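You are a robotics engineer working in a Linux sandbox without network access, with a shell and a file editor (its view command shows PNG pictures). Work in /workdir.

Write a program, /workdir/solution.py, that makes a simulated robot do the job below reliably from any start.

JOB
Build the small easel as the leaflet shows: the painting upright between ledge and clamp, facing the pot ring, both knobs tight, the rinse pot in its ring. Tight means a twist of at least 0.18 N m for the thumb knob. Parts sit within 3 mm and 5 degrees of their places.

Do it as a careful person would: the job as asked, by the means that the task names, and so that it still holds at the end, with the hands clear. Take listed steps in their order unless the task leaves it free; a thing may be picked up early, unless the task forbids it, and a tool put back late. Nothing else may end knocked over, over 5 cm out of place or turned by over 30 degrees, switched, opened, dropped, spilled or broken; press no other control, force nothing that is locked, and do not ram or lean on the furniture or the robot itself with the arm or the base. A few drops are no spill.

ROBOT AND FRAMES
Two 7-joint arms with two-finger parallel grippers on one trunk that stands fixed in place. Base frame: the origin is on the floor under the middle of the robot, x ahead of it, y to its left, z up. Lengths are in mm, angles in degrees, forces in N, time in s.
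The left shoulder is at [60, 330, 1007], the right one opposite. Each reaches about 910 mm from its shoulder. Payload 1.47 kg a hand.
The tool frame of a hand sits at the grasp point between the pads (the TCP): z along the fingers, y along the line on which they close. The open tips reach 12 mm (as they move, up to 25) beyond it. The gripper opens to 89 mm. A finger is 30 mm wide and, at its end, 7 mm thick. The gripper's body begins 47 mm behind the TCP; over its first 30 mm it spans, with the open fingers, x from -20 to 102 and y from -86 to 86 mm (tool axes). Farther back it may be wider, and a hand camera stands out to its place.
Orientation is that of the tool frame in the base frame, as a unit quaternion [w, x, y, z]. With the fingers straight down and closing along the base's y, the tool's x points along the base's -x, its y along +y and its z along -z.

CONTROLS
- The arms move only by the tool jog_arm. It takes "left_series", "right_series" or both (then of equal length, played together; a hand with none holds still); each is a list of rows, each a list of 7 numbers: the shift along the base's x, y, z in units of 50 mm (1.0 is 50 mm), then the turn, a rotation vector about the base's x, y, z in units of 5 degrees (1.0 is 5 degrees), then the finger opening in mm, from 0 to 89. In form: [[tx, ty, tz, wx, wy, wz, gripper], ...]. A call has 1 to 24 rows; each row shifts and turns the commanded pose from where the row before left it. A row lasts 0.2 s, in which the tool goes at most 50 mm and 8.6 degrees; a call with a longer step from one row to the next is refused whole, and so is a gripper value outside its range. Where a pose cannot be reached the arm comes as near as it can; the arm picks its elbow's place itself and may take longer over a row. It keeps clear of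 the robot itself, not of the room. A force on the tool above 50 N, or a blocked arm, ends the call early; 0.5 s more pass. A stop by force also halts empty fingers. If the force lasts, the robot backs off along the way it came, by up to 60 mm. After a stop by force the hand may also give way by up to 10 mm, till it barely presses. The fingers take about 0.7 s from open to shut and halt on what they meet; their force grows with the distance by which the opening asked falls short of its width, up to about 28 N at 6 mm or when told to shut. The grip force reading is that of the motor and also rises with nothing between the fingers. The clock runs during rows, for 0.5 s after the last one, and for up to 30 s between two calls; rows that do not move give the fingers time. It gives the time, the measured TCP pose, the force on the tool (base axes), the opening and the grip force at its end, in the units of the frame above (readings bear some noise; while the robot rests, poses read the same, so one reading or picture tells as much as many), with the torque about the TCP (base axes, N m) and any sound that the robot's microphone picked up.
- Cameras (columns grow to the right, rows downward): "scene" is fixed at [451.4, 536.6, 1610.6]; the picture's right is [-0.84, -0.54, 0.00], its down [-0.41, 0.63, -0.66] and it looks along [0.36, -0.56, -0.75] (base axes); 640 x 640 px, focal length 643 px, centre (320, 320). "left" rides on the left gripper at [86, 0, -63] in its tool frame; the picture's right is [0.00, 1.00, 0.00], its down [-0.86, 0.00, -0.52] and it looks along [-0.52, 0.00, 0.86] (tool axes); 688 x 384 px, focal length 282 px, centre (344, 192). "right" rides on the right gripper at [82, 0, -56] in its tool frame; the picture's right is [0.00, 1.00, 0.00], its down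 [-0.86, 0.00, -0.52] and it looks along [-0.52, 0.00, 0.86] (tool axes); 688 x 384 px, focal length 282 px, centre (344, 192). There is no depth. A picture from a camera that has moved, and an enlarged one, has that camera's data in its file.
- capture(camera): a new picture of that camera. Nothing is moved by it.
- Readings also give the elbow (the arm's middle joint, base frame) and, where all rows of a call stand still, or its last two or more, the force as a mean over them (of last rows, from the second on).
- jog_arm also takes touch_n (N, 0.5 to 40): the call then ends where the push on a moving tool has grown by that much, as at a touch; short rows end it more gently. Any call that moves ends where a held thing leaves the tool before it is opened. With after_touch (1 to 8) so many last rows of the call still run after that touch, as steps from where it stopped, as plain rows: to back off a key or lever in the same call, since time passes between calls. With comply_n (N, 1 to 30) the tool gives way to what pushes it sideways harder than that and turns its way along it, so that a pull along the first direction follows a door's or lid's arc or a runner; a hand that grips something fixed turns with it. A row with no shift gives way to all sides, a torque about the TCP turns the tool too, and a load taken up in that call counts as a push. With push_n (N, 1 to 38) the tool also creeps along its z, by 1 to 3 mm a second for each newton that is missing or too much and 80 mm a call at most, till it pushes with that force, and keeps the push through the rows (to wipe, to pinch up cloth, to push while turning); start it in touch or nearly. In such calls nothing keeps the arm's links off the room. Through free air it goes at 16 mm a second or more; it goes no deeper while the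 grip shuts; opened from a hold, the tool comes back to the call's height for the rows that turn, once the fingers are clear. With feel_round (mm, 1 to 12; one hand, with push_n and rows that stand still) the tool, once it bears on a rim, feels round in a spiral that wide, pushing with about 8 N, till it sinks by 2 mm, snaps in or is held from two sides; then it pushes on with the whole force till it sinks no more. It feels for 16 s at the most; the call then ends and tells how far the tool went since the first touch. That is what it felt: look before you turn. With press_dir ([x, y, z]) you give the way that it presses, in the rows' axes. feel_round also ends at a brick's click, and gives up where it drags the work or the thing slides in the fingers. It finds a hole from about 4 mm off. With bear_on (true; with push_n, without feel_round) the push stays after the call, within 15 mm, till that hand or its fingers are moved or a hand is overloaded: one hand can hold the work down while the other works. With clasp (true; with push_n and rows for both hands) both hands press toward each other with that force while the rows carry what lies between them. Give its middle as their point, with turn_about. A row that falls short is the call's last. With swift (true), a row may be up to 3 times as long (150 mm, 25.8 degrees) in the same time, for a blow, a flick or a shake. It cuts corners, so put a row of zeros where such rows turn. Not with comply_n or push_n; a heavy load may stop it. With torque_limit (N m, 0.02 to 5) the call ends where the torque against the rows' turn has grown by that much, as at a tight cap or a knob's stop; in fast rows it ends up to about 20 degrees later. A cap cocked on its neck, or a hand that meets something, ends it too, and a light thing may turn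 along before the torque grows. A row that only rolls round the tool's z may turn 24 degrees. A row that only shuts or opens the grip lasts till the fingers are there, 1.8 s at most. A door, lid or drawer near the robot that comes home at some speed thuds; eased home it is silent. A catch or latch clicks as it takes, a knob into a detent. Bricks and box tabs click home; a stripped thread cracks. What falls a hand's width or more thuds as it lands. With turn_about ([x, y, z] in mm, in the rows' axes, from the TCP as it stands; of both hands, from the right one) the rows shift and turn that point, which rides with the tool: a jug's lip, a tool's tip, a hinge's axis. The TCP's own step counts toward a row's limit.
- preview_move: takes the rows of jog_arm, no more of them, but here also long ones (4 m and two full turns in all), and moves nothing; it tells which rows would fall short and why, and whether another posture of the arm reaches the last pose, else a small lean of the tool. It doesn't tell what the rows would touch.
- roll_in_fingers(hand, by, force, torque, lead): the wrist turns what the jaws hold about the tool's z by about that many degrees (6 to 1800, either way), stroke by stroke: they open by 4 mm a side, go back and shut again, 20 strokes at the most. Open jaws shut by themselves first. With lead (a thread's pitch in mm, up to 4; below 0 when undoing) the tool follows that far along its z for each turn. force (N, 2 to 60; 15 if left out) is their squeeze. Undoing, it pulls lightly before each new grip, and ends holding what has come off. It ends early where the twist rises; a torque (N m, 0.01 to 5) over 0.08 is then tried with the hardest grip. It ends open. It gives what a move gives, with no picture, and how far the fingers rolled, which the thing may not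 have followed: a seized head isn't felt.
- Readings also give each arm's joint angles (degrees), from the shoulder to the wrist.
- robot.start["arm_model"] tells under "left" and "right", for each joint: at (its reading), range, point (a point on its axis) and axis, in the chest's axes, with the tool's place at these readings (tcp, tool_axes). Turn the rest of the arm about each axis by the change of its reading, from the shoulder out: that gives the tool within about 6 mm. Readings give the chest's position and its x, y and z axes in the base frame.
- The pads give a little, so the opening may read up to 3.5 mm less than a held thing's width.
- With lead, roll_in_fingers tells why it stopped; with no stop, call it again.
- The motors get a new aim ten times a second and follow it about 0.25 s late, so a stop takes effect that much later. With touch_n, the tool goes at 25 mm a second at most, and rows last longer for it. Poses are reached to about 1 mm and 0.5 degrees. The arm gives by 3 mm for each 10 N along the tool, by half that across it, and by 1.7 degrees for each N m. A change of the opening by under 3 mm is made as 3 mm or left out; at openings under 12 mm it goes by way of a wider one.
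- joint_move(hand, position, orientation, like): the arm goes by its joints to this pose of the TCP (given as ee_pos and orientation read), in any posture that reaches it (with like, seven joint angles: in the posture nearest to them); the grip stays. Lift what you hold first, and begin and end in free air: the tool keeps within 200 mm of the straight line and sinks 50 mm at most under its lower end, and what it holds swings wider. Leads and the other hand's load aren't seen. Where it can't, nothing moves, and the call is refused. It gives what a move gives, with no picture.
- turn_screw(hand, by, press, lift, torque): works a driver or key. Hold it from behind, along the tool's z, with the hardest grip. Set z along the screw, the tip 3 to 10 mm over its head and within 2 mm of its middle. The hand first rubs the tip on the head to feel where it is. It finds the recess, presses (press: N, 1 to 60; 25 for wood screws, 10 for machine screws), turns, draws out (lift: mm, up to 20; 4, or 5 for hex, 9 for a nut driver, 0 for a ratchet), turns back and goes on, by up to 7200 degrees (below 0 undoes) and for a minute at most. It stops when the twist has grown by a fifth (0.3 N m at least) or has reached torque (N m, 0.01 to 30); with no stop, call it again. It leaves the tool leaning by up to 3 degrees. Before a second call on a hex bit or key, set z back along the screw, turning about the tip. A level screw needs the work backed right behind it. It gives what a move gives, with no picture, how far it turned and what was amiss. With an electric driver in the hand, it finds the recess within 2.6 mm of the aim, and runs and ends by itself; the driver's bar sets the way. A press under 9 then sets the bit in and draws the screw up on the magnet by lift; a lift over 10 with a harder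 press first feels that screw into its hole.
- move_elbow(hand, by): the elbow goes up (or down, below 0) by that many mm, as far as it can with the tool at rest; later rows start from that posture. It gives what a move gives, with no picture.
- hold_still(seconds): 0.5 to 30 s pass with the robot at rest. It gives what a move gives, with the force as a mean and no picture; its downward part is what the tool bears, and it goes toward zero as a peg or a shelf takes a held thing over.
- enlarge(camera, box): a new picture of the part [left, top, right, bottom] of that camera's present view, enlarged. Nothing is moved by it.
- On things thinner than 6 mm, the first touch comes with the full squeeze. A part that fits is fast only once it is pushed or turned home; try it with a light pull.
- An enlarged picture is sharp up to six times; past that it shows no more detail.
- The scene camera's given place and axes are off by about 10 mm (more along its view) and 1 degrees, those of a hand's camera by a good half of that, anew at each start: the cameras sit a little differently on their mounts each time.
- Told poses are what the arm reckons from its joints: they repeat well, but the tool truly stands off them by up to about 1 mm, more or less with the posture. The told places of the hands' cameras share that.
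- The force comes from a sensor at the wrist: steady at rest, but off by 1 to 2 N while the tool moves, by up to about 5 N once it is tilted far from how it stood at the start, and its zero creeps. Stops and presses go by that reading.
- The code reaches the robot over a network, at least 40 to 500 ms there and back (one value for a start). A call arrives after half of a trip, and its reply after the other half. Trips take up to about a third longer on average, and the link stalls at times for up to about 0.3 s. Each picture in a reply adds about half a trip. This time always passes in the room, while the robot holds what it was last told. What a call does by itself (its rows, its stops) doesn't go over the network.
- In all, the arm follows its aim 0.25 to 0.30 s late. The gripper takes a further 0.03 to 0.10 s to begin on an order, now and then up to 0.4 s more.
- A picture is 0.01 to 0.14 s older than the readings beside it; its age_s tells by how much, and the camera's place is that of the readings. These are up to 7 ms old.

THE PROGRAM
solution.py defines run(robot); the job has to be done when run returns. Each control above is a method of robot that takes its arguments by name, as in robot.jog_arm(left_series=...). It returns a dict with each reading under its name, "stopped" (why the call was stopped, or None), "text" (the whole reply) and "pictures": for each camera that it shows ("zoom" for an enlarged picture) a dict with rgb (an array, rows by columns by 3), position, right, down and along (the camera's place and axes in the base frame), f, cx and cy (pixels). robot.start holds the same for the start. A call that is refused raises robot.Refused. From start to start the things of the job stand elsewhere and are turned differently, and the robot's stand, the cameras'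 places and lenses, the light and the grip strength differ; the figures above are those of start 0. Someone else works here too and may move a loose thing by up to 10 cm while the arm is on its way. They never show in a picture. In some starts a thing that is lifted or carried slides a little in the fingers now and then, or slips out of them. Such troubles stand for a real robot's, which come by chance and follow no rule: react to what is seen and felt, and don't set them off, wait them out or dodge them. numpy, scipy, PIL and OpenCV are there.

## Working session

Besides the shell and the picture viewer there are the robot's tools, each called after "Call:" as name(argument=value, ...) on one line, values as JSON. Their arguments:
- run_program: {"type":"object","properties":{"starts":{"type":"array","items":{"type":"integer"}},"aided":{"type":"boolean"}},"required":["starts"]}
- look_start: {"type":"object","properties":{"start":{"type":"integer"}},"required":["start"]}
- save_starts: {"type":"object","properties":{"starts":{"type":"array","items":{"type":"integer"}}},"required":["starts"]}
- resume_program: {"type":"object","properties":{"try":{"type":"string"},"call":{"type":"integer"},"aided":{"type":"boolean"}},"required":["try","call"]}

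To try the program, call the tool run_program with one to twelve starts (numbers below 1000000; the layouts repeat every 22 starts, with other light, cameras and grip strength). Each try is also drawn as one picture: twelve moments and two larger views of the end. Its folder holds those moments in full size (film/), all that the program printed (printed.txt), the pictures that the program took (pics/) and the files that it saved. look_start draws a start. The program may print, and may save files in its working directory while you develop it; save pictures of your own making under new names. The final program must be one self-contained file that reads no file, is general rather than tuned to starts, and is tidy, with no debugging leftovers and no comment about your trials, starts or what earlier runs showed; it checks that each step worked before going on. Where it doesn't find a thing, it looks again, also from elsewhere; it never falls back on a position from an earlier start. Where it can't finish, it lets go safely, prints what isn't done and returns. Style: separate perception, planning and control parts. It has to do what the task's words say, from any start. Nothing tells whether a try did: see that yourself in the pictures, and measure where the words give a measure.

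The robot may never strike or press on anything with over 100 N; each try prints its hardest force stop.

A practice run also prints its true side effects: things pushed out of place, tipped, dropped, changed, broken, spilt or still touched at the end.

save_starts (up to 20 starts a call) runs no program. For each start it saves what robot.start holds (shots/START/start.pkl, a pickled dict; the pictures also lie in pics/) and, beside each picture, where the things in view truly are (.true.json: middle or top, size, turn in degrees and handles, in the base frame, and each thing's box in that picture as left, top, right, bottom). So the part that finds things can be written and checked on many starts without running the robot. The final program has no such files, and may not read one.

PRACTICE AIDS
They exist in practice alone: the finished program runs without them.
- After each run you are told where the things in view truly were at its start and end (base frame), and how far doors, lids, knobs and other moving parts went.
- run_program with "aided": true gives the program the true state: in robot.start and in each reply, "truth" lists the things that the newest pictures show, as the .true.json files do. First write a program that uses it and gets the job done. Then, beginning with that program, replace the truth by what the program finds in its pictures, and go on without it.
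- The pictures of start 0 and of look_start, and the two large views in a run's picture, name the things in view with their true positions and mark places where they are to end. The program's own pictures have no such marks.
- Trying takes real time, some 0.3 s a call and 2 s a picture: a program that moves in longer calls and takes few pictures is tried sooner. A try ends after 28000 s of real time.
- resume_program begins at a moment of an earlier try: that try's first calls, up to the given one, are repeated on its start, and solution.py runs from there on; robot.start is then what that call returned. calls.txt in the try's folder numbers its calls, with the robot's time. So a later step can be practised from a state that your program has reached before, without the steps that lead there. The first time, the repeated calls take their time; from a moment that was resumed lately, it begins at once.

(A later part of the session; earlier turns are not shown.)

```bash
cd /workdir/dev; cat src/70_job.py
```

```text
# ======================================================================================
# The job
# ======================================================================================
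STEPS = [("mast", 0), ("mast", 1), ("spacer", 0), ("spacer", 1), ("ledge", 0), ("painting", 0),
         ("clamp", 0), ("rail", 0), ("knob", 0), ("knob", 1), ("pot", 0)]
KNOB_TORQUE = .27       # N m
KNOB_TRAVEL = 1800      # a knob turns at least this far down its stud
HOME = 4.5              # a part that touches down within this height of its seat is in it
ATTEMPTS = 8


class Job:
    """Builds the easel step by step, checks each step, and tries again where one goes wrong."""

    def __init__(self, robot):
        self.control = Control(robot)
        self.world, self.planner = self.control.world, self.control.planner
        self.eyes = Eyes(self.control)
        self.tight = set()      # the numbers of the knobs that are

    def pick(self, move):
        """Takes hold of a part on the table; gives the pose to lift it to."""
        arm, thing, control = move.arm, move.thing, self.control
        opening = move.hook or move.grasp.width + OPEN_TO_PICK
        control.go(arm, move.pick.postures[0], self.planner.route_balls(arm, move.pick))
        control.grip(arm, opening)
        planned = thing.T
        self.eyes.before_pick(arm, thing)
        if max(apart(planned @ move.grasp.T, thing.T @ move.grasp.T)) > 9:
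            raise Trouble(f"the {thing.kind} lies elsewhere")
        above, *down, grasp, _, lifted = thing.T @ inv(planned) @ move.pick.poses
        descent = down[:3] if move.hook else [down[0], grasp]
        control.glide(arm, *descent, touch_n=8)
        there = apart(arm.T, descent[-1])[0] < 4 and self.eyes.between_fingers(arm, thing)
        if there and move.hook:
            control.glide(arm, *down[3:], grasp, pace=4)
            thing.T = grasp @ inv(move.grasp.T)
        if not (there and control.close_on(arm, thing, move.grasp)):
            self.planner.missed.append(grasp)
            control.grip(arm, opening)
            if there and move.hook:     # lets the painting settle back with its stand
                control.glide(arm, *down[:1:-1], pace=4)
                thing.T = planned
            control.glide(arm, above, pace=8)
            raise Trouble(f"the {thing.kind} could not be gripped")
        return lifted

    def lower(self, arm, seat, touch=6., pace=20.):
        """Lowers a held part toward its seat till it touches; gives how high above it that is."""
        self.control.glide(arm, moved(seat.T @ inv(arm.in_hand), -8 * seat.up), pace=pace, touch_n=touch)
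        middle = arm.held.shape.middle
        return (apply(arm.held.T, middle) - apply(seat.T, middle)) @ seat.up

    def withdraw(self, move):
        """Opens the hand and takes it away from a seat."""
        arm, opening = move.arm, OPEN_TO_PICK if move.seat.on_table else OPEN_TO_LEAVE
        self.control.release(arm, move.grasp.width + opening)
        self.control.glide(arm, moved(arm.T, move.place.out), pace=12)

    def put_down(self, move):
        """Sets a held part on the table."""
        arm = move.arm
        self.control.go(arm, move.place.postures[0], self.planner.route_balls(arm, move.place))
        self.control.glide(arm, moved(move.seat.T @ inv(arm.in_hand), Z * 30), pace=10)
        self.lower(arm, move.seat)
        self.withdraw(move)
        move.thing.T = move.seat.T

    def empty_hand(self, arm):
        """Sets what a hand holds on a free part of the table."""
        move = self.planner.putting_down(arm)
        if not move:
            raise Trouble(f"no room to put the {arm.held.kind} down")
        self.put_down(move)

    def place_base(self):
        """Sets the base where both arms reach all along the masts; tells whether it is there."""
        base = self.world.one("base")
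        carry = first_of(self.planner.direct_move(base, Seat(T), enough=30)
                         for T in self.planner.working_places(base)[:40:8])
        move = carry or self.planner.towing(base)
        if not move:
            raise Trouble("the base cannot be reached")
        lifted = self.pick(move)
        if carry:
            self.control.glide(move.arm, lifted, pace=8)
            self.put_down(move)
        else:
            self.control.glide(move.arm, move.place.poses[-3], pace=5)
            self.withdraw(move)
        base.T, base.place = flat(base.T), 0
        self.eyes.find_base([self.eyes.whole(move.arm.name), self.eyes.whole("scene")])
        return carry and max(apart(base.T, move.seat.T)) < 12

    def line_up(self, arm, seat_now):
        """Brings a held part exactly over its seat, which may have shifted; gives that seat."""
        for _ in range(3):
            self.eyes.before_placing(arm, entry_of(arm.held, seat_now()))
            seat = seat_now()
            above = moved(seat.T @ inv(arm.in_hand), seat.way[0])
            change = max(apart(arm.T, above))
            if change > 25:
                raise Trouble(f"the {arm.held.kind} is far from where it should be")
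            self.control.glide(arm, above, pace=6)
            if change < 3.5:
                break
        return seat

    def feel_for_stud(self, arm, seat):
        """Sets a knob on its stud here and there till the stud enters it; tells whether it did."""
        def height_at(spot):
            aim = Seat(seat.T @ shift(*spot), seat.way)
            self.control.glide(arm, moved(arm.T, seat.up * 4),
                               moved(aim.T @ inv(arm.in_hand), seat.way[-1]), pace=4)
            return self.lower(arm, aim, touch=4, pace=1.5)
        on_tip = height_at(X * 3.5)
        spots = grid((-2.5, -2.5), (2.6, 2.6), .25, 0)
        chance = np.exp(-(spots ** 2).sum(1) / 2)
        for _ in range(12):
            if height_at(spots[chance.argmax()]) < on_tip - 1.5:
                return True
            landed = apply(inv(seat.T), arm.held.T[:3, 3]) * [1, 1, 0]
            chance *= 1 - .8 * np.exp(-(norm(spots - landed, axis=1) / .7) ** 4)
        return False

    def work_down(self, arm, seat, height):
        """Rocks and presses a part that binds on its way; drawing it back would lift its guide."""
        in_hand, middle = arm.in_hand, pose(apply(arm.in_hand, arm.held.shape.middle))
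        for rock in (0, 3, -3, 6, -6):
            if height > HOME:
                arm.in_hand = middle @ turn(Y, rock) @ inv(middle) @ in_hand
                self.control.glide(arm, moved(seat.T @ inv(arm.in_hand), seat.up * height), pace=3)
                height = self.lower(arm, seat, 12)

    def insert(self, arm, seat_now):
        """Lines a held part up with its seat and lowers it home."""
        kind, control = arm.held.kind, self.control
        for attempt in range(4):
            seat = self.line_up(arm, seat_now)
            way = [moved(seat.T @ inv(arm.in_hand), v) for v in seat.way]
            control.glide(arm, way[-1], pace=6)
            if kind == "knob":
                if self.feel_for_stud(arm, seat):
                    return None
            else:
                height, entered = self.lower(arm, seat), max(seat.guided, HOME)
                if height > entered and attempt > 1 and kind != "painting":
                    control.rows(arm, [np.zeros(7)] * 8, push_n=8, feel_round=4,
                                 press_dir=(-seat.up).tolist())
                    height = self.lower(arm, seat)
                if height <= entered:
                    return self.work_down(arm, seat, height)
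            control.glide(arm, moved(arm.T, seat.up * 4), *way[::-1], pace=8)
        raise Trouble(f"the {kind} does not go into its place")

    def tighten(self, arm, travel):
        """Screws a knob down; tells whether the twist rose, and not before it had turned that far."""
        arm.held = None
        for _ in range(6):
            reply = self.control.call("roll_in_fingers", hand=arm.name, by=1080, lead=1, torque=KNOB_TORQUE)
            travel -= reply["fingers rolled"]
            if reply["stopped"] and ("twist" not in reply["stopped"] or travel <= 0):
                return "twist" in reply["stopped"]
        return False

    def press_down(self, arm, seat):
        """Presses on a knob with shut fingers, since screwing can draw its mast up a little."""
        self.control.glide(arm, moved(arm.T, seat.up * 22), pace=10, gap=arm.gap)
        self.control.grip(arm, 0)
        self.control.glide(arm, moved(arm.T, -seat.up * 22), pace=2, touch_n=7)
        self.control.glide(arm, moved(arm.T, seat.up * 6), pace=6)

    def leave(self, move, number, travel=0):
        """Finishes a part that is down in its seat, lets go of it and looks how it sits."""
        arm, thing = move.arm, move.thing
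        if thing.kind == "knob" and self.tighten(arm, travel):
            self.tight.add(number)
            self.press_down(arm, move.seat)
        self.withdraw(move)
        thing.T, thing.place = seat_for(self.world, thing.kind, number).T, number
        if not self.eyes.after_placing(arm, thing):
            self.world.things.remove(thing)
            raise Trouble(f"the {thing.kind} is not seen in its place")

    def bring(self, kind, number):
        """Brings a part into its seat, or nearer to that."""
        world, control = self.world, self.control
        seat, move = seat_for(world, kind, number), None
        for arm in world.arms.values():
            if arm.held:    # a painting is safer in the hand than on its edge
                move = self.planner.placing(arm, seat) if kind == "painting" else None
                move or self.empty_hand(arm)
        loose = [thing for thing in world.all(kind) if not thing.mounted]
        if not loose:
            raise Trouble(f"no {kind} is to be seen")
        move = move or self.planner.next_move(loose, seat)
        arm = move.arm
        if not move.seat.on_table:
            lookout = self.planner.watching(move)
            control.go(world.arms[OTHER[arm.name]], REST if lookout is None else lookout)
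        if move.pick:
            control.glide(arm, self.pick(move), pace=10)
        if move.seat.on_table:
            return self.put_down(move)
        control.go(arm, move.place.postures[0], self.planner.route_balls(arm, move.place))
        self.insert(arm, lambda: seat_for(world, kind, number).turned(inv(seat.T) @ move.seat.T))
        return self.leave(move, number, KNOB_TRAVEL)

    def adjust(self, thing):
        """Takes hold of a mounted part again and sets it right, if a hand can get at it."""
        number, control = thing.place, self.control
        move = self.planner.adjusting(thing, seat_for(self.world, thing.kind, number))
        if not move:
            return
        arm, lookout = move.arm, self.planner.watching(move)
        control.go(self.world.arms[OTHER[arm.name]], REST if lookout is None else lookout)
        control.grip(arm, move.grasp.width + OPEN_TO_LEAVE)
        control.go(arm, move.pick.postures[-1], self.planner.route_balls(arm, move.pick))
        control.glide(arm, thing.T @ move.grasp.T, touch_n=8)
        if not control.close_on(arm, thing, move.grasp):
            self.withdraw(move)
            self.world.things.remove(thing)
            raise Trouble(f"the {thing.kind} could not be gripped again")
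        if thing.kind != "knob":
            control.glide(arm, moved(arm.T, move.seat.way[0]), pace=3)
            control.glide(arm, moved(move.seat.T @ inv(arm.in_hand), move.seat.way[0]), pace=5, touch_n=10)
            self.lower(arm, move.seat)
        self.leave(move, number)

    def offset(self, thing):
        """How a mounted part's middle is shifted and turned from its seat, in the seat's axes."""
        seat, middle = seat_for(self.world, thing.kind, thing.place), pose(thing.shape.middle)
        return step_between(np.eye(4), inv(seat.T @ middle) @ thing.T @ middle)

    def is_home(self, thing):
        """Whether a mounted part is all the way down and, if it is a knob, tight."""
        return self.offset(thing)[2] < HOME and (thing.kind != "knob" or thing.place in self.tight)

    def is_right(self, kind, number):
        """Whether a step's part sits as the job asks."""
        thing = self.world.seated(kind, number)
        if not (thing and self.is_home(thing)):
            return False
        off = self.offset(thing)
        return norm(off[:3]) < 3 and norm(off[3:5 if thing.shape.round else 6]) < 5

    def nudge(self, seat, spot, way, slants, beyond, touch):
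        """Pushes gently with shut fingers; spot and way are given in a seat's axes."""
        control, way = self.control, seat.T[:3, :3] @ unit(way)
        found = self.planner.nudging(apply(seat.T, spot), way, slants)
        if found:
            arm, route = found
            before, on = route.poses
            control.grip(arm, 0)
            control.go(arm, route.postures[0], self.planner.route_balls(arm, route, 0))
            control.glide(arm, moved(on, -8 * way), pace=10)
            control.glide(arm, moved(on, beyond * way), pace=1, touch_n=touch)
            control.glide(arm, moved(arm.T, -4 * way), pace=1)
            control.glide(arm, before, pace=10)

    def square_up(self):
        """Pushes the painting to the middle and back on the masts, and levels the clamp on it."""
        painting, clamp = self.world.seated("painting", 0), self.world.seated("clamp", 0)

        def faults():
            aside = self.offset(painting)[0]
            return np.sign(aside) * (abs(aside) > 1.7), clamp and abs(self.offset(clamp)[3]) > 3.2
        for attempt in range(4):
            if not (painting and any(faults())):
                break
            self.eyes.inspect([painting] + [clamp] * bool(clamp))
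            (side, tipped), seat = faults(), seat_for(self.world, "painting", 0)
            if side and attempt < 2:
                self.nudge(seat, (side * 90, 0, 60), -side * X, (40, 55, 70), attempt * .7, 6)
            elif tipped and attempt < 3:
                self.nudge(seat, (0, -7, 100), Y, (25, 40, 55), 2.5, 2.5)
                self.nudge(seat_for(self.world, "clamp", 0), (0, -31.7, 20), Y - Z, (0,), 3, 4)
        return True

    def look_over(self):
        """Looks at the whole easel, and forgets the parts that are not in their places."""
        parts = [thing for thing in self.world.things if thing.mounted and thing.kind != "base"]
        for thing in self.eyes.inspect(parts):
            self.world.things.remove(thing)
        return True

    def mount(self, kind, number):
        """Does one step of the leaflet, or a part of it; tells whether the next step can follow."""
        thing = self.world.seated(kind, number)
        if not thing:
            self.bring(kind, number)
        elif not self.is_home(thing):
            self.adjust(thing)
        thing = self.world.seated(kind, number)
        return thing and self.is_home(thing)

    def recover(self, kind=None, number=None):
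        """After a trouble: gets the hands clear, and finds the parts that were lost."""
        near = None
        for arm in self.world.arms.values():
            thing = arm.held
            if arm.lost_hold():
                self.control.release(arm, arm.held_gap + OPEN_TO_LEAVE)
                if thing.kind == "base":
                    thing.T, thing.place, self.eyes.base_lost = flat(thing.T), 0, True
                else:
                    near = thing.middle
                    self.world.things.remove(thing)
            away = self.planner.escape(arm)
            if away is not None:
                self.control.glide(arm, moved(arm.T, away), touch_n=10)
            if arm.held and arm.held.kind == "base":
                self.empty_hand(arm)
                thing.place = 0
        if self.eyes.base_lost:
            self.eyes.find_base(self.eyes.look_about(self.world.one("base").middle))
        if any(kind in kinds for kinds in self.world.missing()) and not self.world.seated(kind, number):
            self.tight.discard(number if kind == "knob" else None)
            self.eyes.find_on_easel(kind, number)
        self.eyes.find_missing(near)

    def persist(self, step, *arguments):
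        """Repeats a step till it is done; tells whether it was."""
        troubled = False
        for _ in range(ATTEMPTS):
            try:
                if troubled:
                    self.recover(*arguments)
                troubled = False
                if step(*arguments):
                    return True
            except (Trouble, ValueError, LookupError) as trouble:
                print("Trouble:", trouble)
                troubled = True
        return False

    def build(self):
        """Does the steps in their order, then checks them all; gives those that are not done."""
        if not self.persist(self.place_base):
            return STEPS
        for k, step in enumerate(STEPS):
            if not self.persist(self.mount, *step):
                return STEPS[k:]
            self.persist(self.square_up)
        self.persist(self.look_over)
        for step in STEPS:
            self.persist(self.mount, *step)
        self.persist(self.square_up)
        return [step for step in STEPS if not self.is_right(*step)]

    def clear_hands(self):
        """Sets down whatever the hands still hold and takes them away from the work."""
        for arm in self.world.arms.values():
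            if arm.held:
                self.empty_hand(arm)
        for arm in self.world.arms.values():
            if not self.control.travel(arm, PARKED):
                self.control.go(arm, REST)
        return True

    def run(self):
        try:
            self.eyes.survey()
            left = self.build()
        except Trouble as trouble:
            print("Trouble:", trouble)
            left = STEPS
        clear = self.persist(self.clear_hands)
        if left or not clear:
            print("Not done:", ", ".join([kind for kind, _ in left] + ["hands clear"] * (not clear)))
        else:
            print("The easel is built.")


def run(robot):
    Job(robot).run()
```

```bash
cd /workdir/dev; cat src/50_control.py
```

```text
# ======================================================================================
# Control
# ======================================================================================
REST = np.array([-10, -20, 0, 125, 0, 50, 0.])      # a posture above and short of the table
PARKED = np.array([-30, -10, 0, 140, 60, 70, 0.])   # one low at the side, facing the work


class Refusal(Trouble):
    """The robot would not take an order."""


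def tool_pose(reply, hand):
    w, x, y, z = reply[hand + "_orientation"]
    return pose(reply[hand + "_ee_pos"], Rotation.from_quat([x, y, z, w]).as_matrix())


class Control:
    """Sends orders to the robot and keeps the world's arms up to date."""

    def __init__(self, robot):
        self.robot, start = robot, robot.start
        self.world = World({
            hand: Arm(hand, start["arm_model"][hand], start["chest position"],
                      inv(tool_pose(start, hand)) @ camera_pose(start["pictures"][hand]))
            for hand in HANDS})
        self.planner = Planner(self.world)
        self.asked_gap = dict.fromkeys(HANDS, FULL_GAP)
        self.note(start)

    def note(self, reply):
        for hand, arm in self.world.arms.items():
            if hand + "_ee_pos" in reply:
                arm.T, arm.q = tool_pose(reply, hand), np.array(reply[hand + "_joint angles"])
                arm.gap = float(np.clip(reply[hand + "_finger_gap"], 0, FULL_GAP))
                arm.force = np.array(reply[hand + "_wrist_force"])
                if arm.held:
                    arm.held.T = arm.T @ arm.in_hand

    def call(self, name, **arguments):
        try:
            reply = getattr(self.robot, name)(**arguments)
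        except self.robot.Refused as refusal:
            raise Refusal(f"{name} refused: {refusal}") from None
        self.note(reply)
        for arm in self.world.arms.values():
            if arm.lost_hold():
                raise Trouble(f"the {arm.held.kind} slipped out of the {arm.name} hand")
        return reply

    def go(self, arm, goal, room=None):
        """Moves an arm through free air to a posture; the other arm makes way where it must.

        `room` is balls that cover what the arm needs there.
        """
        other = self.world.arms[OTHER[arm.name]]
        if room is None:
            room = np.vstack([arm.link_balls(goal), carried(arm.forward(goal)[0], arm.load_balls())])
        if gap_between(other.balls(), room) < 25:
            self.travel(other, REST)
        if not (self.travel(arm, goal) or self.travel(other, REST) and self.travel(arm, goal)):
            raise Trouble(f"no free way for the {arm.name} arm")

    def travel(self, arm, goal):
        """Follows a free way to a posture; tells whether there was one."""
        for _ in range(4):
            way = [] if np.abs(goal - arm.q).max() < 1 else self.planner.way(arm, goal)
            if way is not None and all(self.swing(arm, q) for q in way):
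                return True
            if way is None or self.planner.barred(arm, goal):
                break
        return False

    def swing(self, arm, q):
        """Moves straight in the joints, by halves if it is refused; tells whether the arm got there."""
        T = arm.forward(q)[0]
        x, y, z, w = Rotation.from_matrix(T[:3, :3]).as_quat()
        try:
            reply = self.call("joint_move", hand=arm.name, position=T[:3, 3].tolist(),
                              orientation=[w, x, y, z], like=q.tolist())
        except Refusal:
            if np.abs(q - arm.q).max() > 30:
                return self.swing(arm, (arm.q + q) / 2) and self.swing(arm, q)
            self.planner.bar(arm, q)
            return False
        if reply["stopped"]:
            raise Trouble(f"the {arm.name} arm was stopped: {reply['stopped']}")
        return np.abs(arm.q - q).max() < 15

    def rows(self, arm, rows, **options):
        """Plays rows of (shift, turn, opening); tells why they were cut short, if they were."""
        for k in range(0, len(rows), 24):
            series = (np.array(rows[k:k + 24]) / [50, 50, 50, 5, 5, 5, 1]).tolist()
            reply = self.call("jog_arm", **{arm.name + "_series": series}, **options)
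            if reply["stopped"]:
                return reply["stopped"]
        return None

    def glide(self, arm, *poses, pace=20., gap=None, **options):
        """Moves the tool along straight lines through the poses, `pace` mm to a row."""
        if gap is not None:
            self.asked_gap[arm.name] = float(np.clip(gap, 0, FULL_GAP))
        rows = []
        for A, B in zip((arm.T,) + poses, poses):
            step = step_between(A, B)
            n = int(max(norm(step[:3]) / pace, norm(step[3:]) / min(pace / 2, 7))) + 1
            rows += [np.r_[step / n, self.asked_gap[arm.name]]] * n
        return self.rows(arm, rows, **options)

    def grip(self, arm, gap):
        self.asked_gap[arm.name] = float(np.clip(gap, 0, FULL_GAP))
        self.rows(arm, [np.r_[np.zeros(6), self.asked_gap[arm.name]]])

    def close_on(self, arm, thing, grasp):
        """Shuts the fingers on a part; they centre and square it. Tells whether they hold it."""
        off = step_between(np.eye(4), inv(thing.T @ grasp.T) @ arm.T) * [1, 0, 1, 0, 1, 0]
        self.grip(arm, 0)
        if not -(9 if thing.kind == "painting" else 3.5) < arm.gap - grasp.width < 3:
            return False
        arm.held, arm.held_gap, arm.in_hand = thing, arm.gap, inv(grasp.T @ twist(off))
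        thing.T, thing.place = arm.T @ arm.in_hand, None
        return True

    def release(self, arm, gap):
        arm.held = None
        self.grip(arm, gap)
```

```bash
cd /workdir/dev; cat src/60_eyes.py
```

```text
# ======================================================================================
# Looking: takes the pictures and keeps the world's things where they show them
# ======================================================================================
TABLE_AREA = (490, -640), (1000, 480)
# How far the parts that do not keep to their seats may shift and turn, in their own axes.
PLAY = dict(mast=(0, 0, 0, .3, .3, 1), painting=(2.5, 1.5, 0, 1.5, 0, 1), clamp=(.7, .7, .2, 5, 0, 1))


class Eyes:
    """Knows from where to look, and what to make of the views."""

    def __init__(self, control):
        self.control, self.world, self.planner = control, control.world, control.planner
        self.first_pictures = control.robot.start["pictures"]
        self.used = {hand: [] for hand in HANDS}    # camera poses that were looked from
        self.base_lost = False

    def whole(self, camera, picture=None):
        picture = picture or self.control.call("capture", camera=camera)["pictures"][camera]
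        view = View(picture, camera, self.world)
        colour = view.measure_table()
        if colour is not None:
            view.table_colour = self.world.table_colours[camera] = colour
        return view

    def close_up(self, camera, point, size):
        """An enlarged view round a point, about `size` mm high."""
        picture, arm = self.first_pictures[camera], self.world.arms.get(camera)
        C = arm.T @ arm.lens if arm else camera_pose(picture) @ self.world.lens_errors[camera]
        local, full = apply(inv(C), point), np.array(np.shape(picture["rgb"])[1::-1])
        share = size * picture["f"] / max(local[2], 1) / full[1]
        if share > .9:
            return self.whole(camera)
        half = full / 2 * max(share, 1 / 6)
        middle = np.clip(local[:2] / local[2] * picture["f"] + full / 2, half, full - half)
        corners = np.r_[middle - half, middle + half].round().astype(int).tolist()
        reply = self.control.call("enlarge", camera=camera, box=corners)
        return View(reply["pictures"]["zoom"], camera, self.world)

    def move_to_see(self, hand, points, distances, elevations, without=()):
        """Brings a hand's camera where it sees the points from a new side; tells whether it could."""
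        arm, target = self.world.arms[hand], points.mean(0)
        boxes, balls = self.world.solids(without), self.world.arms[OTHER[hand]].balls()
        steepness = np.sin(np.radians(np.median(elevations)))

        def worth(C):
            novelty = min([apart(C, E)[1] + apart(C, E)[0] / 8 for E in self.used[hand][-4:]] + [60])
            return (novelty / 20 - 4 * abs(unit(C[:3, 3] - target)[2] - steepness)
                    - 4 * hidden(points, C[:3, 3], boxes, balls).mean())
        q = self.planner.lookout(arm, target, worth, distances, balls + [0, 0, 0, 20], elevations)
        if q is None or not self.control.travel(arm, q):
            return False
        self.used[hand].append(arm.T @ arm.lens)
        return True

    def look_down(self, hand, spot, distances):
        """Views of a spot on the table: one, or none."""
        points = grid(np.subtract(spot, 60), np.add(spot, 61), 30, TABLE_Z + 10)
        return [self.whole(hand)] if self.move_to_see(hand, points, distances, (45, 60, 75)) else []

    def look_about(self, point):
        """Views of the table under a point, from both hands and from the scene camera."""
        spot = np.clip(point[:2], np.add(TABLE_AREA[0], 60), (820, 330))
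        views = [view for hand in HANDS for view in self.look_down(hand, spot, (330, 420, 520))]
        return views + [self.close_up("scene", np.r_[spot, TABLE_Z], 500)]

    def look_at(self, things, poses):
        """Views of parts on the easel that may have any of the poses."""
        points = np.vstack([apply(T, some(thing.shape.balls[:, :3], 8)) for thing, T in zip(things, poses)])
        middle, span = points.mean(0), max(norm(np.ptp(points, axis=0)) * 1.2, 160)
        views = [self.close_up(hand, middle, span) for hand in HANDS
                 if self.move_to_see(hand, points, (320, 390), (20, 35, 50), things)]
        return views + [self.close_up("scene", middle, span + 200)]

    def look_round(self):
        """Views of the table's middle and views of its two halves."""
        middle, halves, scene = [], [], self.whole("scene")
        spots = dict(left=[(680, 230), (620, 180)], right=[(740, -400), (660, -380)])
        halves += self.look_down("right", spots["right"][0], (380, 440))
        for hand, spot in (("left", spots["left"][0]), ("right", spots["right"][1])):
            for distance in (300, 370, 330):
                middle += self.look_down(hand, (690, -100), (distance,))
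            halves += self.look_down(hand, spot, (380, 440))
        halves += self.look_down("left", spots["left"][1], (380, 440))
        return middle, [scene] + halves

    def survey(self):
        """Finds how the cameras sit and where everything lies."""
        world = self.world
        at_start = [self.whole(camera, picture) for camera, picture in self.first_pictures.items()]
        for arm in world.arms.values():
            self.control.grip(arm, 15)
        for _ in range(3):
            middle, views = self.look_round()
            base = calibrate(world, [view for view in middle + views[:1] if view.table_colour is not None])
            if base:
                break
        else:
            raise Trouble("the base is not to be seen")
        for view in at_start + views:
            view.first = view.told @ world.lens_errors[view.camera]
        world.things, base.place = [base], 0
        world.table_edge = find_table_edge([view for view in at_start + views + middle
                                            if view.table_colour is not None])
        views += middle[::3]
        world.things += search(views, ["leaflet"], grid((780, -100), (1200, 400), 16), world.things)
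        self.add_missing(views, grid(*TABLE_AREA))
        parts = [thing for thing in world.things if thing.kind not in ("leaflet", "stand")]
        fit_lenses(world, list({id(view): view for view in views + middle}.values()),
                   [on_table(thing, 3, 3) for thing in parts], (2, 1.5, 1, 1))
        self.find_missing()
        world.unseen = []

    def add_missing(self, views, spots, rests=USUAL_WAY):
        """Searches the views for the parts that are not yet found."""
        spots = onto_plates(spots, self.world.things)
        for kinds in self.world.missing():
            for thing in search(views, kinds, spots, self.world.things, rests):
                self.world.things.append(thing)
                if thing.kind == "painting" and not self.world.all("stand"):
                    self.world.things.append(Thing("stand", thing.T @ shift(z=-STAND_FOOT)))

    def find_missing(self, near=None):
        """Looks again, from new sides, for the parts that are not found: first near a given point."""
        if near is not None and self.world.missing():
            spots = grid(np.maximum(near[:2] - 200, TABLE_AREA[0]), np.maximum(near[:2], TABLE_AREA[0]) + 200)
            self.add_missing(self.look_about(near), spots, ANY_WAY)
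        for x in (620, 780):
            if self.world.missing():
                views = []
                for hand, y in (("left", 260), ("right", -420), ("left", 20), ("right", -200)):
                    views += self.look_down(hand, (x, y), (380, 460))
                views.append(self.whole("scene"))
                self.add_missing(views, grid(*TABLE_AREA), ANY_WAY)

    def relocate(self, thing, views, radius):
        """Sets a standing thing to its best match within the radius; tells whether there is one."""
        along = self.world.going_with(thing)
        known = [] if thing.kind == "base" else self.world.standing(without=along)
        middle, k = thing.middle, thing.shape.rest_like(thing.T)
        spots = onto_plates(grid(middle - radius, middle + radius + 1, 6 if radius < 60 else 9), known)
        options = [judge(views, on_table(thing, 4, 4), self.world.solids(without=along), .7)]
        options += finds(views, thing.kind, spots, known, slice(k, k + 1), most=3)
        best = max(options, key=lambda find: find.weight + .03 * (find is options[0]))
        if best.quality < FOUND:
            return False
        T = min((best.thing.T @ S for S in thing.shape.same), key=lambda T: apart(T, thing.T)[1])
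        if thing.shape.round:
            T = frame(T[:3, 3], thing.T[:3, 1], T[:3, 2])
        change = T @ inv(thing.T)
        for other in along:
            other.T = change @ other.T
        return True

    def find_base(self, views):
        """Follows the base to where the views show it; if they do not, it counts as lost."""
        self.base_lost = not any(self.relocate(self.world.one("base"), views, radius)
                                 for radius in (30, 130, 260))
        if self.base_lost:
            raise Trouble("the base is not where it was")

    def refresh(self, views, without=()):
        """Checks that the things in view still stand where they did, and follows those that do not."""
        for thing in self.world.standing(without):
            if thing.kind == "base" or not (thing.mounted or thing.kind in ("stand", "leaflet")):
                find = judge(views, on_table(thing, 3, 3), self.world.solids(without=[thing]), .7)
                if find.share > .35 and find.quality < .3:
                    self.relocate(thing, views, 130)

    def before_pick(self, arm, thing):
        """Finds exactly where the part under a hand lies."""
        views = [self.whole(arm.name), self.whole("scene")]
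        self.refresh(views, without=[thing])
        if thing.kind == "base":
            self.find_base(views)
        elif not (self.relocate(thing, views, 30) or self.relocate(thing, views, 130)):
            self.world.things.remove(thing)
            raise Trouble(f"the {thing.kind} is not where it was")
        if thing.kind == "mast":
            self.find_stud(thing, views[:1])

    def find_stud(self, mast, views):
        """Turns the belief about a mast round if the views show the stud at its other end."""
        views = views + [self.close_up("scene", apply(mast.T, Z * z), 120) for z in (0, MAST_WOOD)]
        shares = []
        for T in (mast.T, mast.T @ END_FOR_END):
            model = Model(Thing("mast", T), (Freedom(.7, .7, 1, 0, 0, 0), T))
            model.shape = STUD
            fit(views, [model], self.world.solids(), (1.5, 1))
            shares.append((model.support * model.seen + .4 * 15) / (model.seen + 15))
        if shares[1] > shares[0] + .12:
            mast.T = mast.T @ END_FOR_END

    def between_fingers(self, arm, thing):
        """Whether a part is still there now that the hand has come down on it."""
        model = on_table(thing, 2, 2)
        fit([self.whole(arm.name)], [model], self.world.solids(without=[thing]), (2, 1.2))
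        return model.support > .3 or model.seen < 15

    def views_of(self, point, size, arm):
        """Views of a point by the easel: from the working arm, the other arm and the scene camera."""
        base = self.world.one("base")
        span = norm(point - base.middle) + 260
        return [self.whole(arm.name), self.close_up(OTHER[arm.name], point, size),
                self.close_up("scene", (point + base.middle) / 2, span)]

    def easel_models(self):
        """Models of the mounted parts; they slide together, lean together, and each has its play."""
        base = self.world.one("base")
        slide = Freedom(3, 3, .8, .1, .1, 1), pose(base.middle)
        lean = Freedom(0, 0, 0, .3, .3, .5), base.T @ MAST_FRAME
        models = [Model(base, slide)]
        for thing in self.world.things:
            if thing.mounted and thing is not base:
                pivot = Z * 17 if thing.kind == "mast" else thing.shape.middle
                play = Freedom(*PLAY.get(thing.kind, (.9, .9, .5, 1, 1, 1.5))), thing.T @ pose(pivot)
                on_masts = thing.kind not in ("pot", "spacer", "ledge")
                models.append(Model(thing, play, *[lean] * on_masts, slide))
        return models

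    def fit_easel(self, views, extra=()):
        """Fits the easel, and further models, to the views; gives the models with the base first."""
        screens = self.world.solids(without=[thing for thing in self.world.things if thing.mounted]
                                    + [model.thing for model in extra])
        for _ in range(2):
            for view in views[1:]:
                view.links = [(Freedom(.6, .6, .6, .06, .06, .06), view.first)]
            base, *parts = self.easel_models()
            fit(views, [base, *parts, *extra], screens)
            for model in parts:
                if model.thing.kind not in PLAY:
                    del model.links[0]
            if base.support > .45 or base.seen < 40:
                return [base, *parts, *extra]
            self.find_base(views)
        raise Trouble("the easel is not seen well")

    def after_slide(self, thing, shape, views, F, sizes):
        """The pose that best suits a part which may have slid and turned about the frame F."""
        screens = self.world.solids(without=[thing])
        samples = [some(shape.edges[in_sight(view, shape, thing.T, screens)], 160) for view in views]
        poses, scores = climb(lambda poses, slack: edge_match(views, samples, poses, slack),
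                              np.repeat(thing.T[None], 8, 0), F[:3, :3], apply(inv(thing.T), F[:3, 3]),
                              sizes, 5, 40)
        return poses[scores.argmax()]

    def before_placing(self, arm, point):
        """Finds exactly how a hand holds its part, and how the easel stands to it."""
        thing = arm.held
        shape = SQUEEZED_PAINTING if thing.kind == "painting" else thing.shape
        views = self.views_of(point, 170 if shape.radius < 60 or thing.kind == "mast" else 260, arm)
        small = shape.radius < 30       # such a part shows little of itself between the fingers
        swivel = .3 if small else 3
        fits = []
        slid = self.after_slide(thing, shape, views, arm.T @ shift(z=15), (7, 0, 7, 0, 3 * swivel, 0))
        for T in (thing.T, slid):
            model = Model(thing, (Freedom(3, .4, 3, min(swivel, .6), swivel, .6), arm.T))
            model.first, model.shape = T, shape
            fits.append(self.fit_easel(views, [model]))
        models = fits[1] if fits[1][-1].support > fits[0][-1].support + .03 else fits[0]
        for model in models[:-1]:
            model.thing.T = model.T
        if models[-1].support < (.25 if small else FOUND) and models[-1].seen > 25:
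            raise Trouble(f"the {thing.kind} is not seen in the hand")
        thing.T = models[-1].T
        if thing.kind == "mast":
            self.find_stud(thing, views[:2])
        arm.in_hand = inv(arm.T) @ thing.T

    def examine(self, views, things):
        """Finds how the easel stands; gives those of the things that are in view and yet not seen."""
        for thing in things:
            if thing.kind == "painting":
                thing.T = self.after_slide(thing, thing.shape, views, thing.T, (4, 0, 0, 0, 0, 0))
        models = self.fit_easel(views)
        for model in models:
            model.thing.T = model.T
        return [model.thing for model in models
                if model.thing in things and model.support < .35 and model.seen > 40]

    def after_placing(self, arm, thing):
        """Finds how a part that a hand has just left sits; tells whether it is seen there."""
        views = self.views_of(thing.middle, max(120, 2.4 * thing.shape.radius), arm)
        return not self.examine(views, [thing])

    def inspect(self, things):
        """Takes a good look at mounted parts; gives those that are not in their places."""
        return self.examine(self.look_at(things, [thing.T for thing in things]), things)

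    def find_on_easel(self, kind, number):
        """Looks for a lost part in its seat, or caught on the way down to it."""
        seat = seat_for(self.world, kind, number)
        thing, screens = Thing(kind, seat.T), self.world.solids()
        poses = moved(seat.T, np.outer(np.arange(0, norm(seat.way[-1]) - 8, 4), seat.up))
        views = self.look_at([thing] * 2, poses[[0, -1]])
        options = []
        for T in poses:
            play = Freedom(1.5, 1.5, 2, 4, 4, 2), pose(apply(T, thing.shape.middle))
            options.append(judge(views, Model(Thing(kind, T), play), screens, .7))
        best = max(options, key=lambda find: find.quality)
        if best.quality > .55:
            thing.place = number
            if norm(best.thing.middle - thing.middle) > 5:
                thing.T = best.thing.T
            self.world.things.append(thing)
```

```bash
cd /workdir/dev; cat src/00_head.py src/10_parts.py
```

```text
"""Builds the small easel: masts, spacers, ledge, painting, clamp, head rail, knobs, rinse pot.

Sections: geometry and part models, robot model, perception, planning, control, the job.
Lengths are in mm, angles in degrees, and a pose is a 4 x 4 matrix in the robot's base frame.
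"""
import itertools
from collections import namedtuple

import cv2
import numpy as np
from scipy.sparse.csgraph import dijkstra
from scipy.spatial.transform import Rotation


class Trouble(Exception):
    """A step did not go as planned; it may be tried again."""


# ======================================================================================
# Geometry
# ======================================================================================
X, Y, Z = np.eye(3)
inv, norm = np.linalg.inv, np.linalg.norm


def unit(v):
    v = np.asarray(v, float)
    return v / np.maximum(norm(v, axis=-1, keepdims=True), 1e-12)


def pose(p=(0, 0, 0), R=np.eye(3)):
    T = np.eye(4)
    T[:3, :3], T[:3, 3] = R, p
    return T


def shift(x=0., y=0., z=0.):
    return pose((x, y, z))


def twist(v):
    """Pose from a shift and a rotation vector."""
    return pose(v[:3], Rotation.from_rotvec(np.radians(v[3:6])).as_matrix())


def turn(axis, angle):
    return twist(np.r_[0, 0, 0, unit(axis) * angle])


def apply(T, points):
    return np.asarray(points, float) @ T[:3, :3].T + T[:3, 3]


def frame(p, y, z):
    """Pose at p with the given z axis and its y axis as near to y as can be."""
    z = unit(z)
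    x = unit(np.cross(y, z))
    return pose(p, np.array([x, np.cross(z, x), z]).T)


def step_between(A, B):
    """Shift and rotation vector, in base axes, that lead from pose A to pose B."""
    spin = Rotation.from_matrix(B[:3, :3] @ A[:3, :3].T).as_rotvec()
    return np.r_[B[:3, 3] - A[:3, 3], np.degrees(spin)]


def apart(A, B):
    """Distance and angle between two poses."""
    d = step_between(A, B)
    return norm(d[:3]), norm(d[3:])


def blend(A, B, t):
    d = step_between(A, B) * t
    return pose(A[:3, 3] + d[:3], twist(d)[:3, :3] @ A[:3, :3])


def heading(angle):
    return np.array([np.cos(np.radians(angle)), np.sin(np.radians(angle)), 0.])


def yaw_of(v):
    return np.degrees(np.arctan2(v[1], v[0]))


def box(lo, hi, T=np.eye(4)):
    """A box as its middle pose and half sizes."""
    lo, hi = np.asarray(lo, float), np.asarray(hi, float)
    return T @ pose((lo + hi) / 2), np.abs(hi - lo) / 2


def box_distances(points, boxes):
    """Signed distances of points (..., 3) from each of the boxes: (..., boxes)."""
    R = np.concatenate([T[:3, :3] for T, _ in boxes], axis=1)
    offset = np.concatenate([T[:3, 3] @ T[:3, :3] for T, _ in boxes])
    d = np.abs(points @ R - offset) - np.concatenate([half for _, half in boxes])
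    a, b, c = d[..., 0::3], d[..., 1::3], d[..., 2::3]
    outside = np.sqrt(np.maximum(a, 0) ** 2 + np.maximum(b, 0) ** 2 + np.maximum(c, 0) ** 2)
    return outside + np.minimum(np.maximum(np.maximum(a, b), c), 0)


def hidden(points, eye, boxes, balls=()):
    """Which of the points (n, 3) have a box or a ball between themselves and the eye."""
    rays = eye - points
    covered = np.zeros(len(points), bool)
    if len(boxes):
        R = np.concatenate([T[:3, :3] for T, _ in boxes], axis=1)
        start = points @ R - np.concatenate([T[:3, 3] @ T[:3, :3] for T, _ in boxes])
        half, pace = np.concatenate([half for _, half in boxes]) - .4, rays @ R + 1e-9
        ends = np.array([(-half - start) / pace, (half - start) / pace])
        ends = ends.reshape(2, len(points), len(boxes), 3)
        enters, leaves = ends.min(0).max(-1), ends.max(0).min(-1)
        covered |= (np.maximum(enters, 0) < np.minimum(leaves, 1)).any(1)
    if len(balls):
        to_ball, away = balls[:, :3] - eye, -unit(rays)
        along = away @ to_ball.T
        covered |= (((to_ball ** 2).sum(1) - along ** 2 < balls[:, 3] ** 2) & (along > 0)
                    & (along < norm(rays, axis=1)[:, None])).any(1)
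    return covered


def fill_with_balls(boxes, largest=14.):
    """Balls (x, y, z, radius) that roughly fill the boxes."""
    balls = []
    for T, half in boxes:
        r = np.clip(half.min(), 4., largest)
        spans = [np.linspace(-max(h - r, 0), max(h - r, 0), int(np.ceil(max(h - r, 0) / r)) + 1)
                 for h in half]
        centres = apply(T, list(itertools.product(*spans)))
        balls.append(np.c_[centres, np.full(len(centres), r)])
    return np.concatenate(balls)


def carried(T, balls):
    """Balls moved by one pose or by a stack of poses."""
    centres = balls[:, :3] @ np.swapaxes(T[..., :3, :3], -1, -2) + T[..., None, :3, 3]
    return np.concatenate([centres, np.broadcast_to(balls[:, 3:], centres.shape[:-1] + (1,))], -1)


def moved(T, v):
    """Poses (..., 4, 4) shifted by vectors (..., 3) in base axes."""
    T = T + np.zeros(np.shape(v)[:-1] + (4, 4))
    T[..., :3, 3] += v
    return T


def clearance(balls, boxes):
    """The least gap between balls (..., n, 4) and the boxes."""
    centres = balls[..., :3].reshape(-1, 3)
    lo, hi = centres.min(0, initial=1e4), centres.max(0, initial=-1e4)
    near = [(T, half) for T, half in boxes
            if norm(np.clip(T[:3, 3], lo, hi) - T[:3, 3]) < norm(half) + 150] or boxes[:1]
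    return (box_distances(balls[..., :3], near).min(-1) - balls[..., 3]).min(-1)


def gap_between(balls, others):
    """The least gap between balls (..., n, 4) and other balls (m, 4)."""
    a, b = balls[..., :3], others[:, :3]
    square = (a * a).sum(-1)[..., None] - 2 * a @ b.T + (b * b).sum(-1)
    return (np.sqrt(np.maximum(square, 0)) - balls[..., 3:] - others[:, 3]).min((-1, -2))


# ======================================================================================
# Part models
# ======================================================================================
TABLE_Z = 740.
MAST_X = 55.            # the masts stand this far to either side of the easel's middle
MAST_WOOD, MAST_TIP = 239., 261.                # from a mast's foot to its shoulder and stud's tip
HEIGHTS = dict(spacer=34., ledge=60., painting=74., clamp=198., rail=239., knob=253.)   # likewise
MAST_FRAME = shift(0, 23, 54) @ turn(X, -10)    # top of the socket block; z along the masts
MAST_PLAY = .9          # a mast sags back by this angle in its socket
RING = shift(70, -56, 16)                       # floor of the pot ring
RING_GRIPS = [(axis, 57, [apply(RING, (0, 0, 8))]) for axis in (X, Y)]
STAND_FOOT = 8.         # the painting stands this high above the table
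LEAFLET_LEAN = 30.
# Lit faces against the table's colour: mean and spread of log brightness, red/green, blue/green.
PAINTS = dict(table=((-.03, 0, 0), (.22, .07, .11)), light=((.25, -.03, .04), (.13, .06, .09)),
              dark=((-.75, .27, -.2), (.33, .1, .17)), black=((-1.2, .06, .12), (.5, .11, .12)),
              green=((-.6, -.9, .17), (.3, .28, .12)), white=((.3, -.17, .25), (.33, .08, .12)),
              red=((-1.2, 1.5, -.3), (.7, .6, .5)), linen=((-.4, -.08, .15), (.5, .1, .14)),
              brass=((0, -.05, -.4), (.5, .12, .7)))
UPRIGHT_PAINTS = ("red", "linen")       # the painting's front and back; they are seen in the shade


class Shape:
    """A rigid part in its own frame: boxes that bound it, and samples of its edges and faces.

    An edge sample is a row of: point, tangent, the normals of the two faces that meet there, and
    for the outline of a drum its signed radius. A face sample is: point, normal, paint.
    """

    def __init__(self):
        self.boxes = []         # bound the part
        self.solids = []        # lie within it, and so hide its own edges
        self.edges = np.zeros((0, 13))
        self.skin = np.zeros((0, 7))
        self.grips = []         # closing axis, width, points that the pads may be set on
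        self.same = [np.eye(4)]     # turns that leave the part as it is

    @property
    def round(self):
        return len(self.same) > 8

    def add_edge(self, a, b, n1, n2, spacing=6., radius=0.):
        a, b = np.asarray(a, float), np.asarray(b, float)
        n = int(np.clip(norm(b - a) / spacing, 2, 24))
        points = a + np.outer((np.arange(n) + 1) / (n + 1), b - a)
        rest = np.tile(np.r_[unit(b - a), unit(n1), unit(n2), radius], (n, 1))
        self.edges = np.vstack([self.edges, np.c_[points, rest]])

    def add_skin(self, points, normal, paint):
        rows = [np.r_[point, normal, list(PAINTS).index(paint)] for point in points]
        self.skin = np.vstack([self.skin, rows])

    def add_box(self, lo, hi, paint, T=np.eye(4), spacing=6., skip=lambda middle: False):
        self.boxes.append(box(lo, hi, T))
        self.solids.append(self.boxes[-1])
        ends = np.array([lo, hi], float)
        for k, i, j in ((0, 1, 2), (1, 2, 0), (2, 0, 1)):
            for si, sj in itertools.product((0, 1), repeat=2):
                a = ends.copy()
                a[:, i], a[:, j] = ends[si, i], ends[sj, j]
                if not skip(a.mean(0)):
                    self.add_edge(*apply(T, a), T[:3, i] * (2 * si - 1), T[:3, j] * (2 * sj - 1),
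                                  spacing)
        counts = np.round((ends[1] - ends[0]) / (5 * spacing)).astype(int)
        for k, side in itertools.product(range(3), (0, 1)):
            spans = [np.linspace(a, b, 2 * n + 1)[1::2] for a, b, n in zip(*ends, counts)]
            spans[k] = [ends[side, k]]
            if paint and all(len(span) for span in spans):
                self.add_skin(apply(T, list(itertools.product(*spans))), T[:3, k] * (2 * side - 1),
                              paint)

    def add_rectangle(self, middle, width, depth, up=1, T=np.eye(4), spacing=3.5):
        """The rim of a hole, or a label, in a face that looks up or down."""
        corners = apply(T, np.add(middle, np.array(
            [[-1, -1, 0], [1, -1, 0], [1, 1, 0], [-1, 1, 0]]) * [width / 2, depth / 2, 0]))
        for k in range(4):
            self.add_edge(corners[k - 1], corners[k], T[:3, 2] * up, T[:3, 2] * up, spacing)

    def add_circle(self, middle, radius, up=1, outer=False, n=24):
        for angle in np.arange(n) * 360 / n:
            d = heading(angle)
            row = np.r_[middle + radius * d, np.cross(Z, d), Z * up, d if outer else Z * up, 0]
            self.edges = np.vstack([self.edges, row])

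    def add_drum(self, radius, bottom, top, paint, rims=(-1, 1), spacing=3.):
        self.boxes.append(box((-radius, -radius, bottom), (radius, radius, top)))
        self.solids.append(box(*np.array([[-1, -1, 0], [1, 1, 0]]) * radius * .7
                               + [Z * bottom, Z * top]))
        for side in (-1, 1):
            self.add_edge(Z * bottom, Z * top, 0 * Z, 0 * Z, spacing, side * radius)
            if side in rims:
                self.add_circle(Z * (top if side > 0 else bottom), radius, side, True,
                                int(np.clip(2 * radius, 8, 32)))
        for d in [heading(angle) for angle in range(0, 360, 45)] if paint else []:
            self.add_skin([radius * d + Z * (bottom + top) / 2], d, paint)

    def finish(self, *turns):
        """Completes the shape; the turns are the ways it lies on a table, the usual one first."""
        corners = np.concatenate([apply(T, half * list(itertools.product((-1, 1), repeat=3)))
                                  for T, half in self.boxes])
        self.middle = (corners.min(0) + corners.max(0)) / 2
        self.radius = norm(corners - self.middle, axis=1).max()
        self.rests = []
        for T in (turns or (np.eye(4),)):
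            middle = apply(T, self.middle)
            self.rests.append(shift(-middle[0], -middle[1], -apply(T, corners)[:, 2].min()) @ T)
        self.balls = fill_with_balls(self.boxes)
        return self

    def rest_like(self, T):
        """The number of the way of lying that is nearest to the pose T."""
        return int(np.argmax([max((T @ S)[2, :3] @ rest[2, :3] for S in self.same)
                              for rest in self.rests]))


def flat(T):
    """The pose on the table that is nearest to T."""
    return shift(*T[:2, 3], TABLE_Z) @ turn(Z, yaw_of(T[:, 0]))


def spins(n):
    return [turn(Z, 360 * k / n) for k in range(n)]


def base_shape():
    s = Shape()
    s.add_box((-119.6, -92.1, 0), (119.6, 92.1, 15), None, spacing=10, skip=lambda m: m[2] < 10)
    s.add_box((-85, -20, -33), (85, 20, 0), "light", MAST_FRAME, skip=lambda m: m[2] < -30)
    for side in (-1, 1):
        s.add_rectangle((side * MAST_X, 0, 0), 16.5, 16.5, T=MAST_FRAME)
    s.add_rectangle((-50, -56, 16.3), 90.5, 30.5, spacing=6)
    for radius in (25.6, 29):
        s.add_circle(apply(RING, (0, 0, 12)), radius)
    s.boxes.append(box((-29, -29, 0), (29, 29, 12), RING))
    s.add_skin([(x, y, 16) for x in (-107, -55, 15, 108) for y in (-82, -22, 80)], Z, "dark")
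    s.add_skin([(x, -47, 16) for x in (-80, -60, -40, -20)], Z, "white")
    s.grips = [(MAST_FRAME[:3, 1], 40, [apply(MAST_FRAME, (x, 0, -12)) for x in (0, -25, 25)])]
    return s.finish()


def stud_shape(s):
    s.add_drum(2.9, MAST_WOOD, MAST_TIP, None, rims=(1,), spacing=1.5)
    return s


def mast_shape():
    s = Shape()
    s.add_box((-8, -8, 6), (8, 8, MAST_WOOD - 6), "light", spacing=5,
              skip=lambda m: abs(m[2] - MAST_WOOD / 2) > 9)
    for T in spins(4):
        side, beside = T[:3, 0], T[:3, 1]
        for z, up in ((0, -1), (MAST_WOOD, 1)):
            end, slope = 6 * side + z * Z, side + Z * up / 3
            s.add_edge(end - 6 * beside, end + 6 * beside, Z * up, slope, spacing=2)
            s.add_edge(end + 6 * beside, end + 2 * side + 8 * beside - 6 * up * Z,
                       slope, beside + Z * up / 3)
    s.solids.append(box((-6, -6, 0), (6, 6, MAST_WOOD)))
    s.boxes = [box((-8, -8, 0), (8, 8, MAST_WOOD))]
    stud_shape(s)
    s.grips = [(axis, 16, [Z * z for z in (130, 110, 90, 150)]) for axis in (X, Y)]
    s.same = spins(4)
    return s.finish(turn(Y, 90))


def spacer_shape():
    s = Shape()
    s.add_box((-13.9, -13.9, 0), (13.9, 13.9, 26), "black", spacing=3)
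    s.add_rectangle((0, 0, 26), 17.6, 17.6)
    s.add_rectangle((0, 0, 0), 17.6, 17.6, -1)
    s.grips = [(axis, 28, [Z * 13]) for axis in (X, Y)]
    s.same = spins(4) + [T @ shift(z=26) @ turn(X, 180) for T in spins(4)]
    return s.finish(np.eye(4), turn(X, 90))


def ledge_shape():
    s = Shape()
    s.add_box((-110, -34, 0), (110, 18, 14), "light", skip=lambda m: m[1] < -33 and m[2] > 13)
    s.add_box((-110, -34, 14), (110, -29.5, 21), None, skip=lambda m: m[2] < 15)
    for side, (z, up) in itertools.product((-1, 1), ((0, -1), (14, 1))):
        s.add_rectangle((side * MAST_X, 0, z), 18, 18, up, spacing=2.5)
    s.grips = [(Y, 52, [np.array([x, -8, 7]) for x in (0, -40, 40, -80, 80, -92, 92)])]
    return s.finish(np.eye(4), turn(X, 180), turn(X, 90), turn(X, -90))


def clamp_shape():
    s = Shape()
    s.add_box((-80, -32.7, 0), (80, 17.8, 20), "green", skip=lambda m: m[2] < 1 and abs(m[0]) > 70)
    for side in (-1, 1):
        s.add_rectangle((side * MAST_X, 0, 20), 18, 18, spacing=2.5)
        s.add_rectangle((side * MAST_X, 0, 6), 18, 18, -1, spacing=2.5)
        s.add_edge((side * 80, -28.7, 6), (side * 80, 13.8, 6), X * side, -Z)
    for y, side in ((-28.7, 1), (13.8, -1)):
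        s.add_edge((-80, y, 0), (80, y, 0), Y * side, -Z)
    s.solids = [box((-80, -32.7, 6), (80, 17.8, 20)), box((-80, -32.7, 0), (80, -28.7, 6)),
                box((-80, 13.8, 0), (80, 17.8, 6))]
    s.grips = [(Y, 51, [np.array([x, -7.5, 12]) for x in (0, -20, 20)])]
    return s.finish(np.eye(4), turn(X, 180), turn(X, 90), turn(X, -90))


def rail_shape():
    s = Shape()
    s.add_box((-80, -13, 0), (80, 13, 14), "dark", spacing=5)
    for side, (z, up) in itertools.product((-1, 1), ((0, -1), (14, 1))):
        s.add_circle(np.array([side * MAST_X, 0, z]), 5, up, n=10)
    points = [np.array([x, 0, 7]) for x in (0, -20, 20)]
    s.grips = [(Y, 26, points), (Z, 14, points)]
    s.same = spins(2) + [T @ shift(z=14) @ turn(X, 180) for T in spins(2)]
    return s.finish(np.eye(4), turn(X, 90))


def painting_shape(thickness=17.):
    s, half = Shape(), thickness / 2
    s.add_box((-90, -half, 0), (90, half, 130), None)
    s.add_skin([(x, 0, 130) for x in range(-80, 81, 20)], Z, "white")
    for side in (-1, 1):
        s.add_skin([(side * 90, 0, z) for z in (30, 70, 110)], X * side, "white")
    for side, paint in ((-1, "red"), (1, "linen")):
        s.add_skin([(x, side * half, z) for x in range(-45, 46, 18) for z in (114, 124)], Y * side, paint)
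    s.grips = [(Y, 17, [np.array([x, 0, 118]) for x in (0, -25, 25, -50, 50, -72, 72)])]
    return s.finish(np.eye(4), turn(X, -90), turn(X, 90))


def stand_shape():
    s = Shape()
    s.add_box((-60, -35, 0), (60, 35, 8), "dark")
    for side in (-1, 1):
        s.add_box((-60, min(side * 9.5, side * 21), 8), (60, max(side * 9.5, side * 21), 40), "dark",
                  skip=lambda m: m[2] < 9)
    s.same = spins(2)
    return s.finish()


def knob_shape():
    s = Shape()
    s.add_drum(14.4, 5, 18, "black")
    s.add_drum(9, 0, 5, None, rims=(-1,))
    s.add_circle(0 * Z, 3, -1, n=6)
    round_about = np.array([heading(angle) for angle in range(0, 360, 45)])
    s.add_skin(np.vstack([10 * round_about, 5 * round_about[::2]]) + Z * 18, Z, "black")
    s.add_skin(12 * round_about + Z * 5, -Z, "black")
    s.add_skin(6 * round_about[::2], -Z, "brass")
    s.grips = [(heading(a), 29, [Z * 12]) for a in np.arange(0, 180, 22.5)]
    s.same = spins(16)
    return s.finish(np.eye(4), turn(X, 180), turn(X, 90))


def pot_shape():
    s = Shape()
    s.add_drum(23.5, 2, 50, "white", spacing=5)
    s.boxes = [box((-23.5, -23.5, 0), (23.5, 23.5, 50))]
    s.add_circle(Z * 50, 20.5)
    round_about = np.array([heading(angle) for angle in range(0, 360, 30)])
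    s.add_skin(np.vstack([22 * round_about, 15 * round_about[::2]]) + Z * 50, Z, "white")
    s.add_skin(15 * round_about, -Z, "white")
    s.grips = [(heading(a), 47, [Z * 36]) for a in np.arange(0, 180, 22.5)]
    s.same = spins(16)
    return s.finish(np.eye(4), turn(X, 180), turn(X, 90))


def leaflet_shape():
    s = Shape()
    board = turn(X, -LEAFLET_LEAN)
    s.add_box((-210, 0, 0), (210, 2, 302), None, board, spacing=15, skip=lambda m: m[1] > .5)
    s.add_skin(apply(board, [(x, 0, z) for x in range(-180, 181, 45) for z in (30, 130, 230, 280)]),
               -board[:3, 1], "white")
    s.boxes.append(box((-210, 0, 70), (210, 40, 302), board))
    return s.finish()


SHAPES = dict(base=base_shape(), mast=mast_shape(), spacer=spacer_shape(), ledge=ledge_shape(),
              painting=painting_shape(), stand=stand_shape(), clamp=clamp_shape(),
              rail=rail_shape(), knob=knob_shape(), pot=pot_shape(), leaflet=leaflet_shape())
SQUEEZED_PAINTING = painting_shape(11.)     # the canvas gives in the grip
STUD = stud_shape(Shape())
END_FOR_END = shift(z=MAST_WOOD) @ turn(X, 180)     # turns a mast round
KIT = (["clamp", "ledge", "painting"], ["mast", "mast", "rail", "pot"],
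       ["spacer", "spacer", "knob", "knob"])    # from the easiest to find to the hardest


class Thing:
    """One part and where it is believed to be."""

    def __init__(self, kind, T):
        self.kind, self.shape, self.T = kind, SHAPES[kind], T
        self.place = None       # the number of its seat, once it is mounted

    @property
    def mounted(self):
        return self.place is not None

    @property
    def middle(self):
        return apply(self.T, self.shape.middle)

    def boxes(self, T=None):
        T = self.T if T is None else T
        return [(T @ B, half) for B, half in self.shape.boxes]
```

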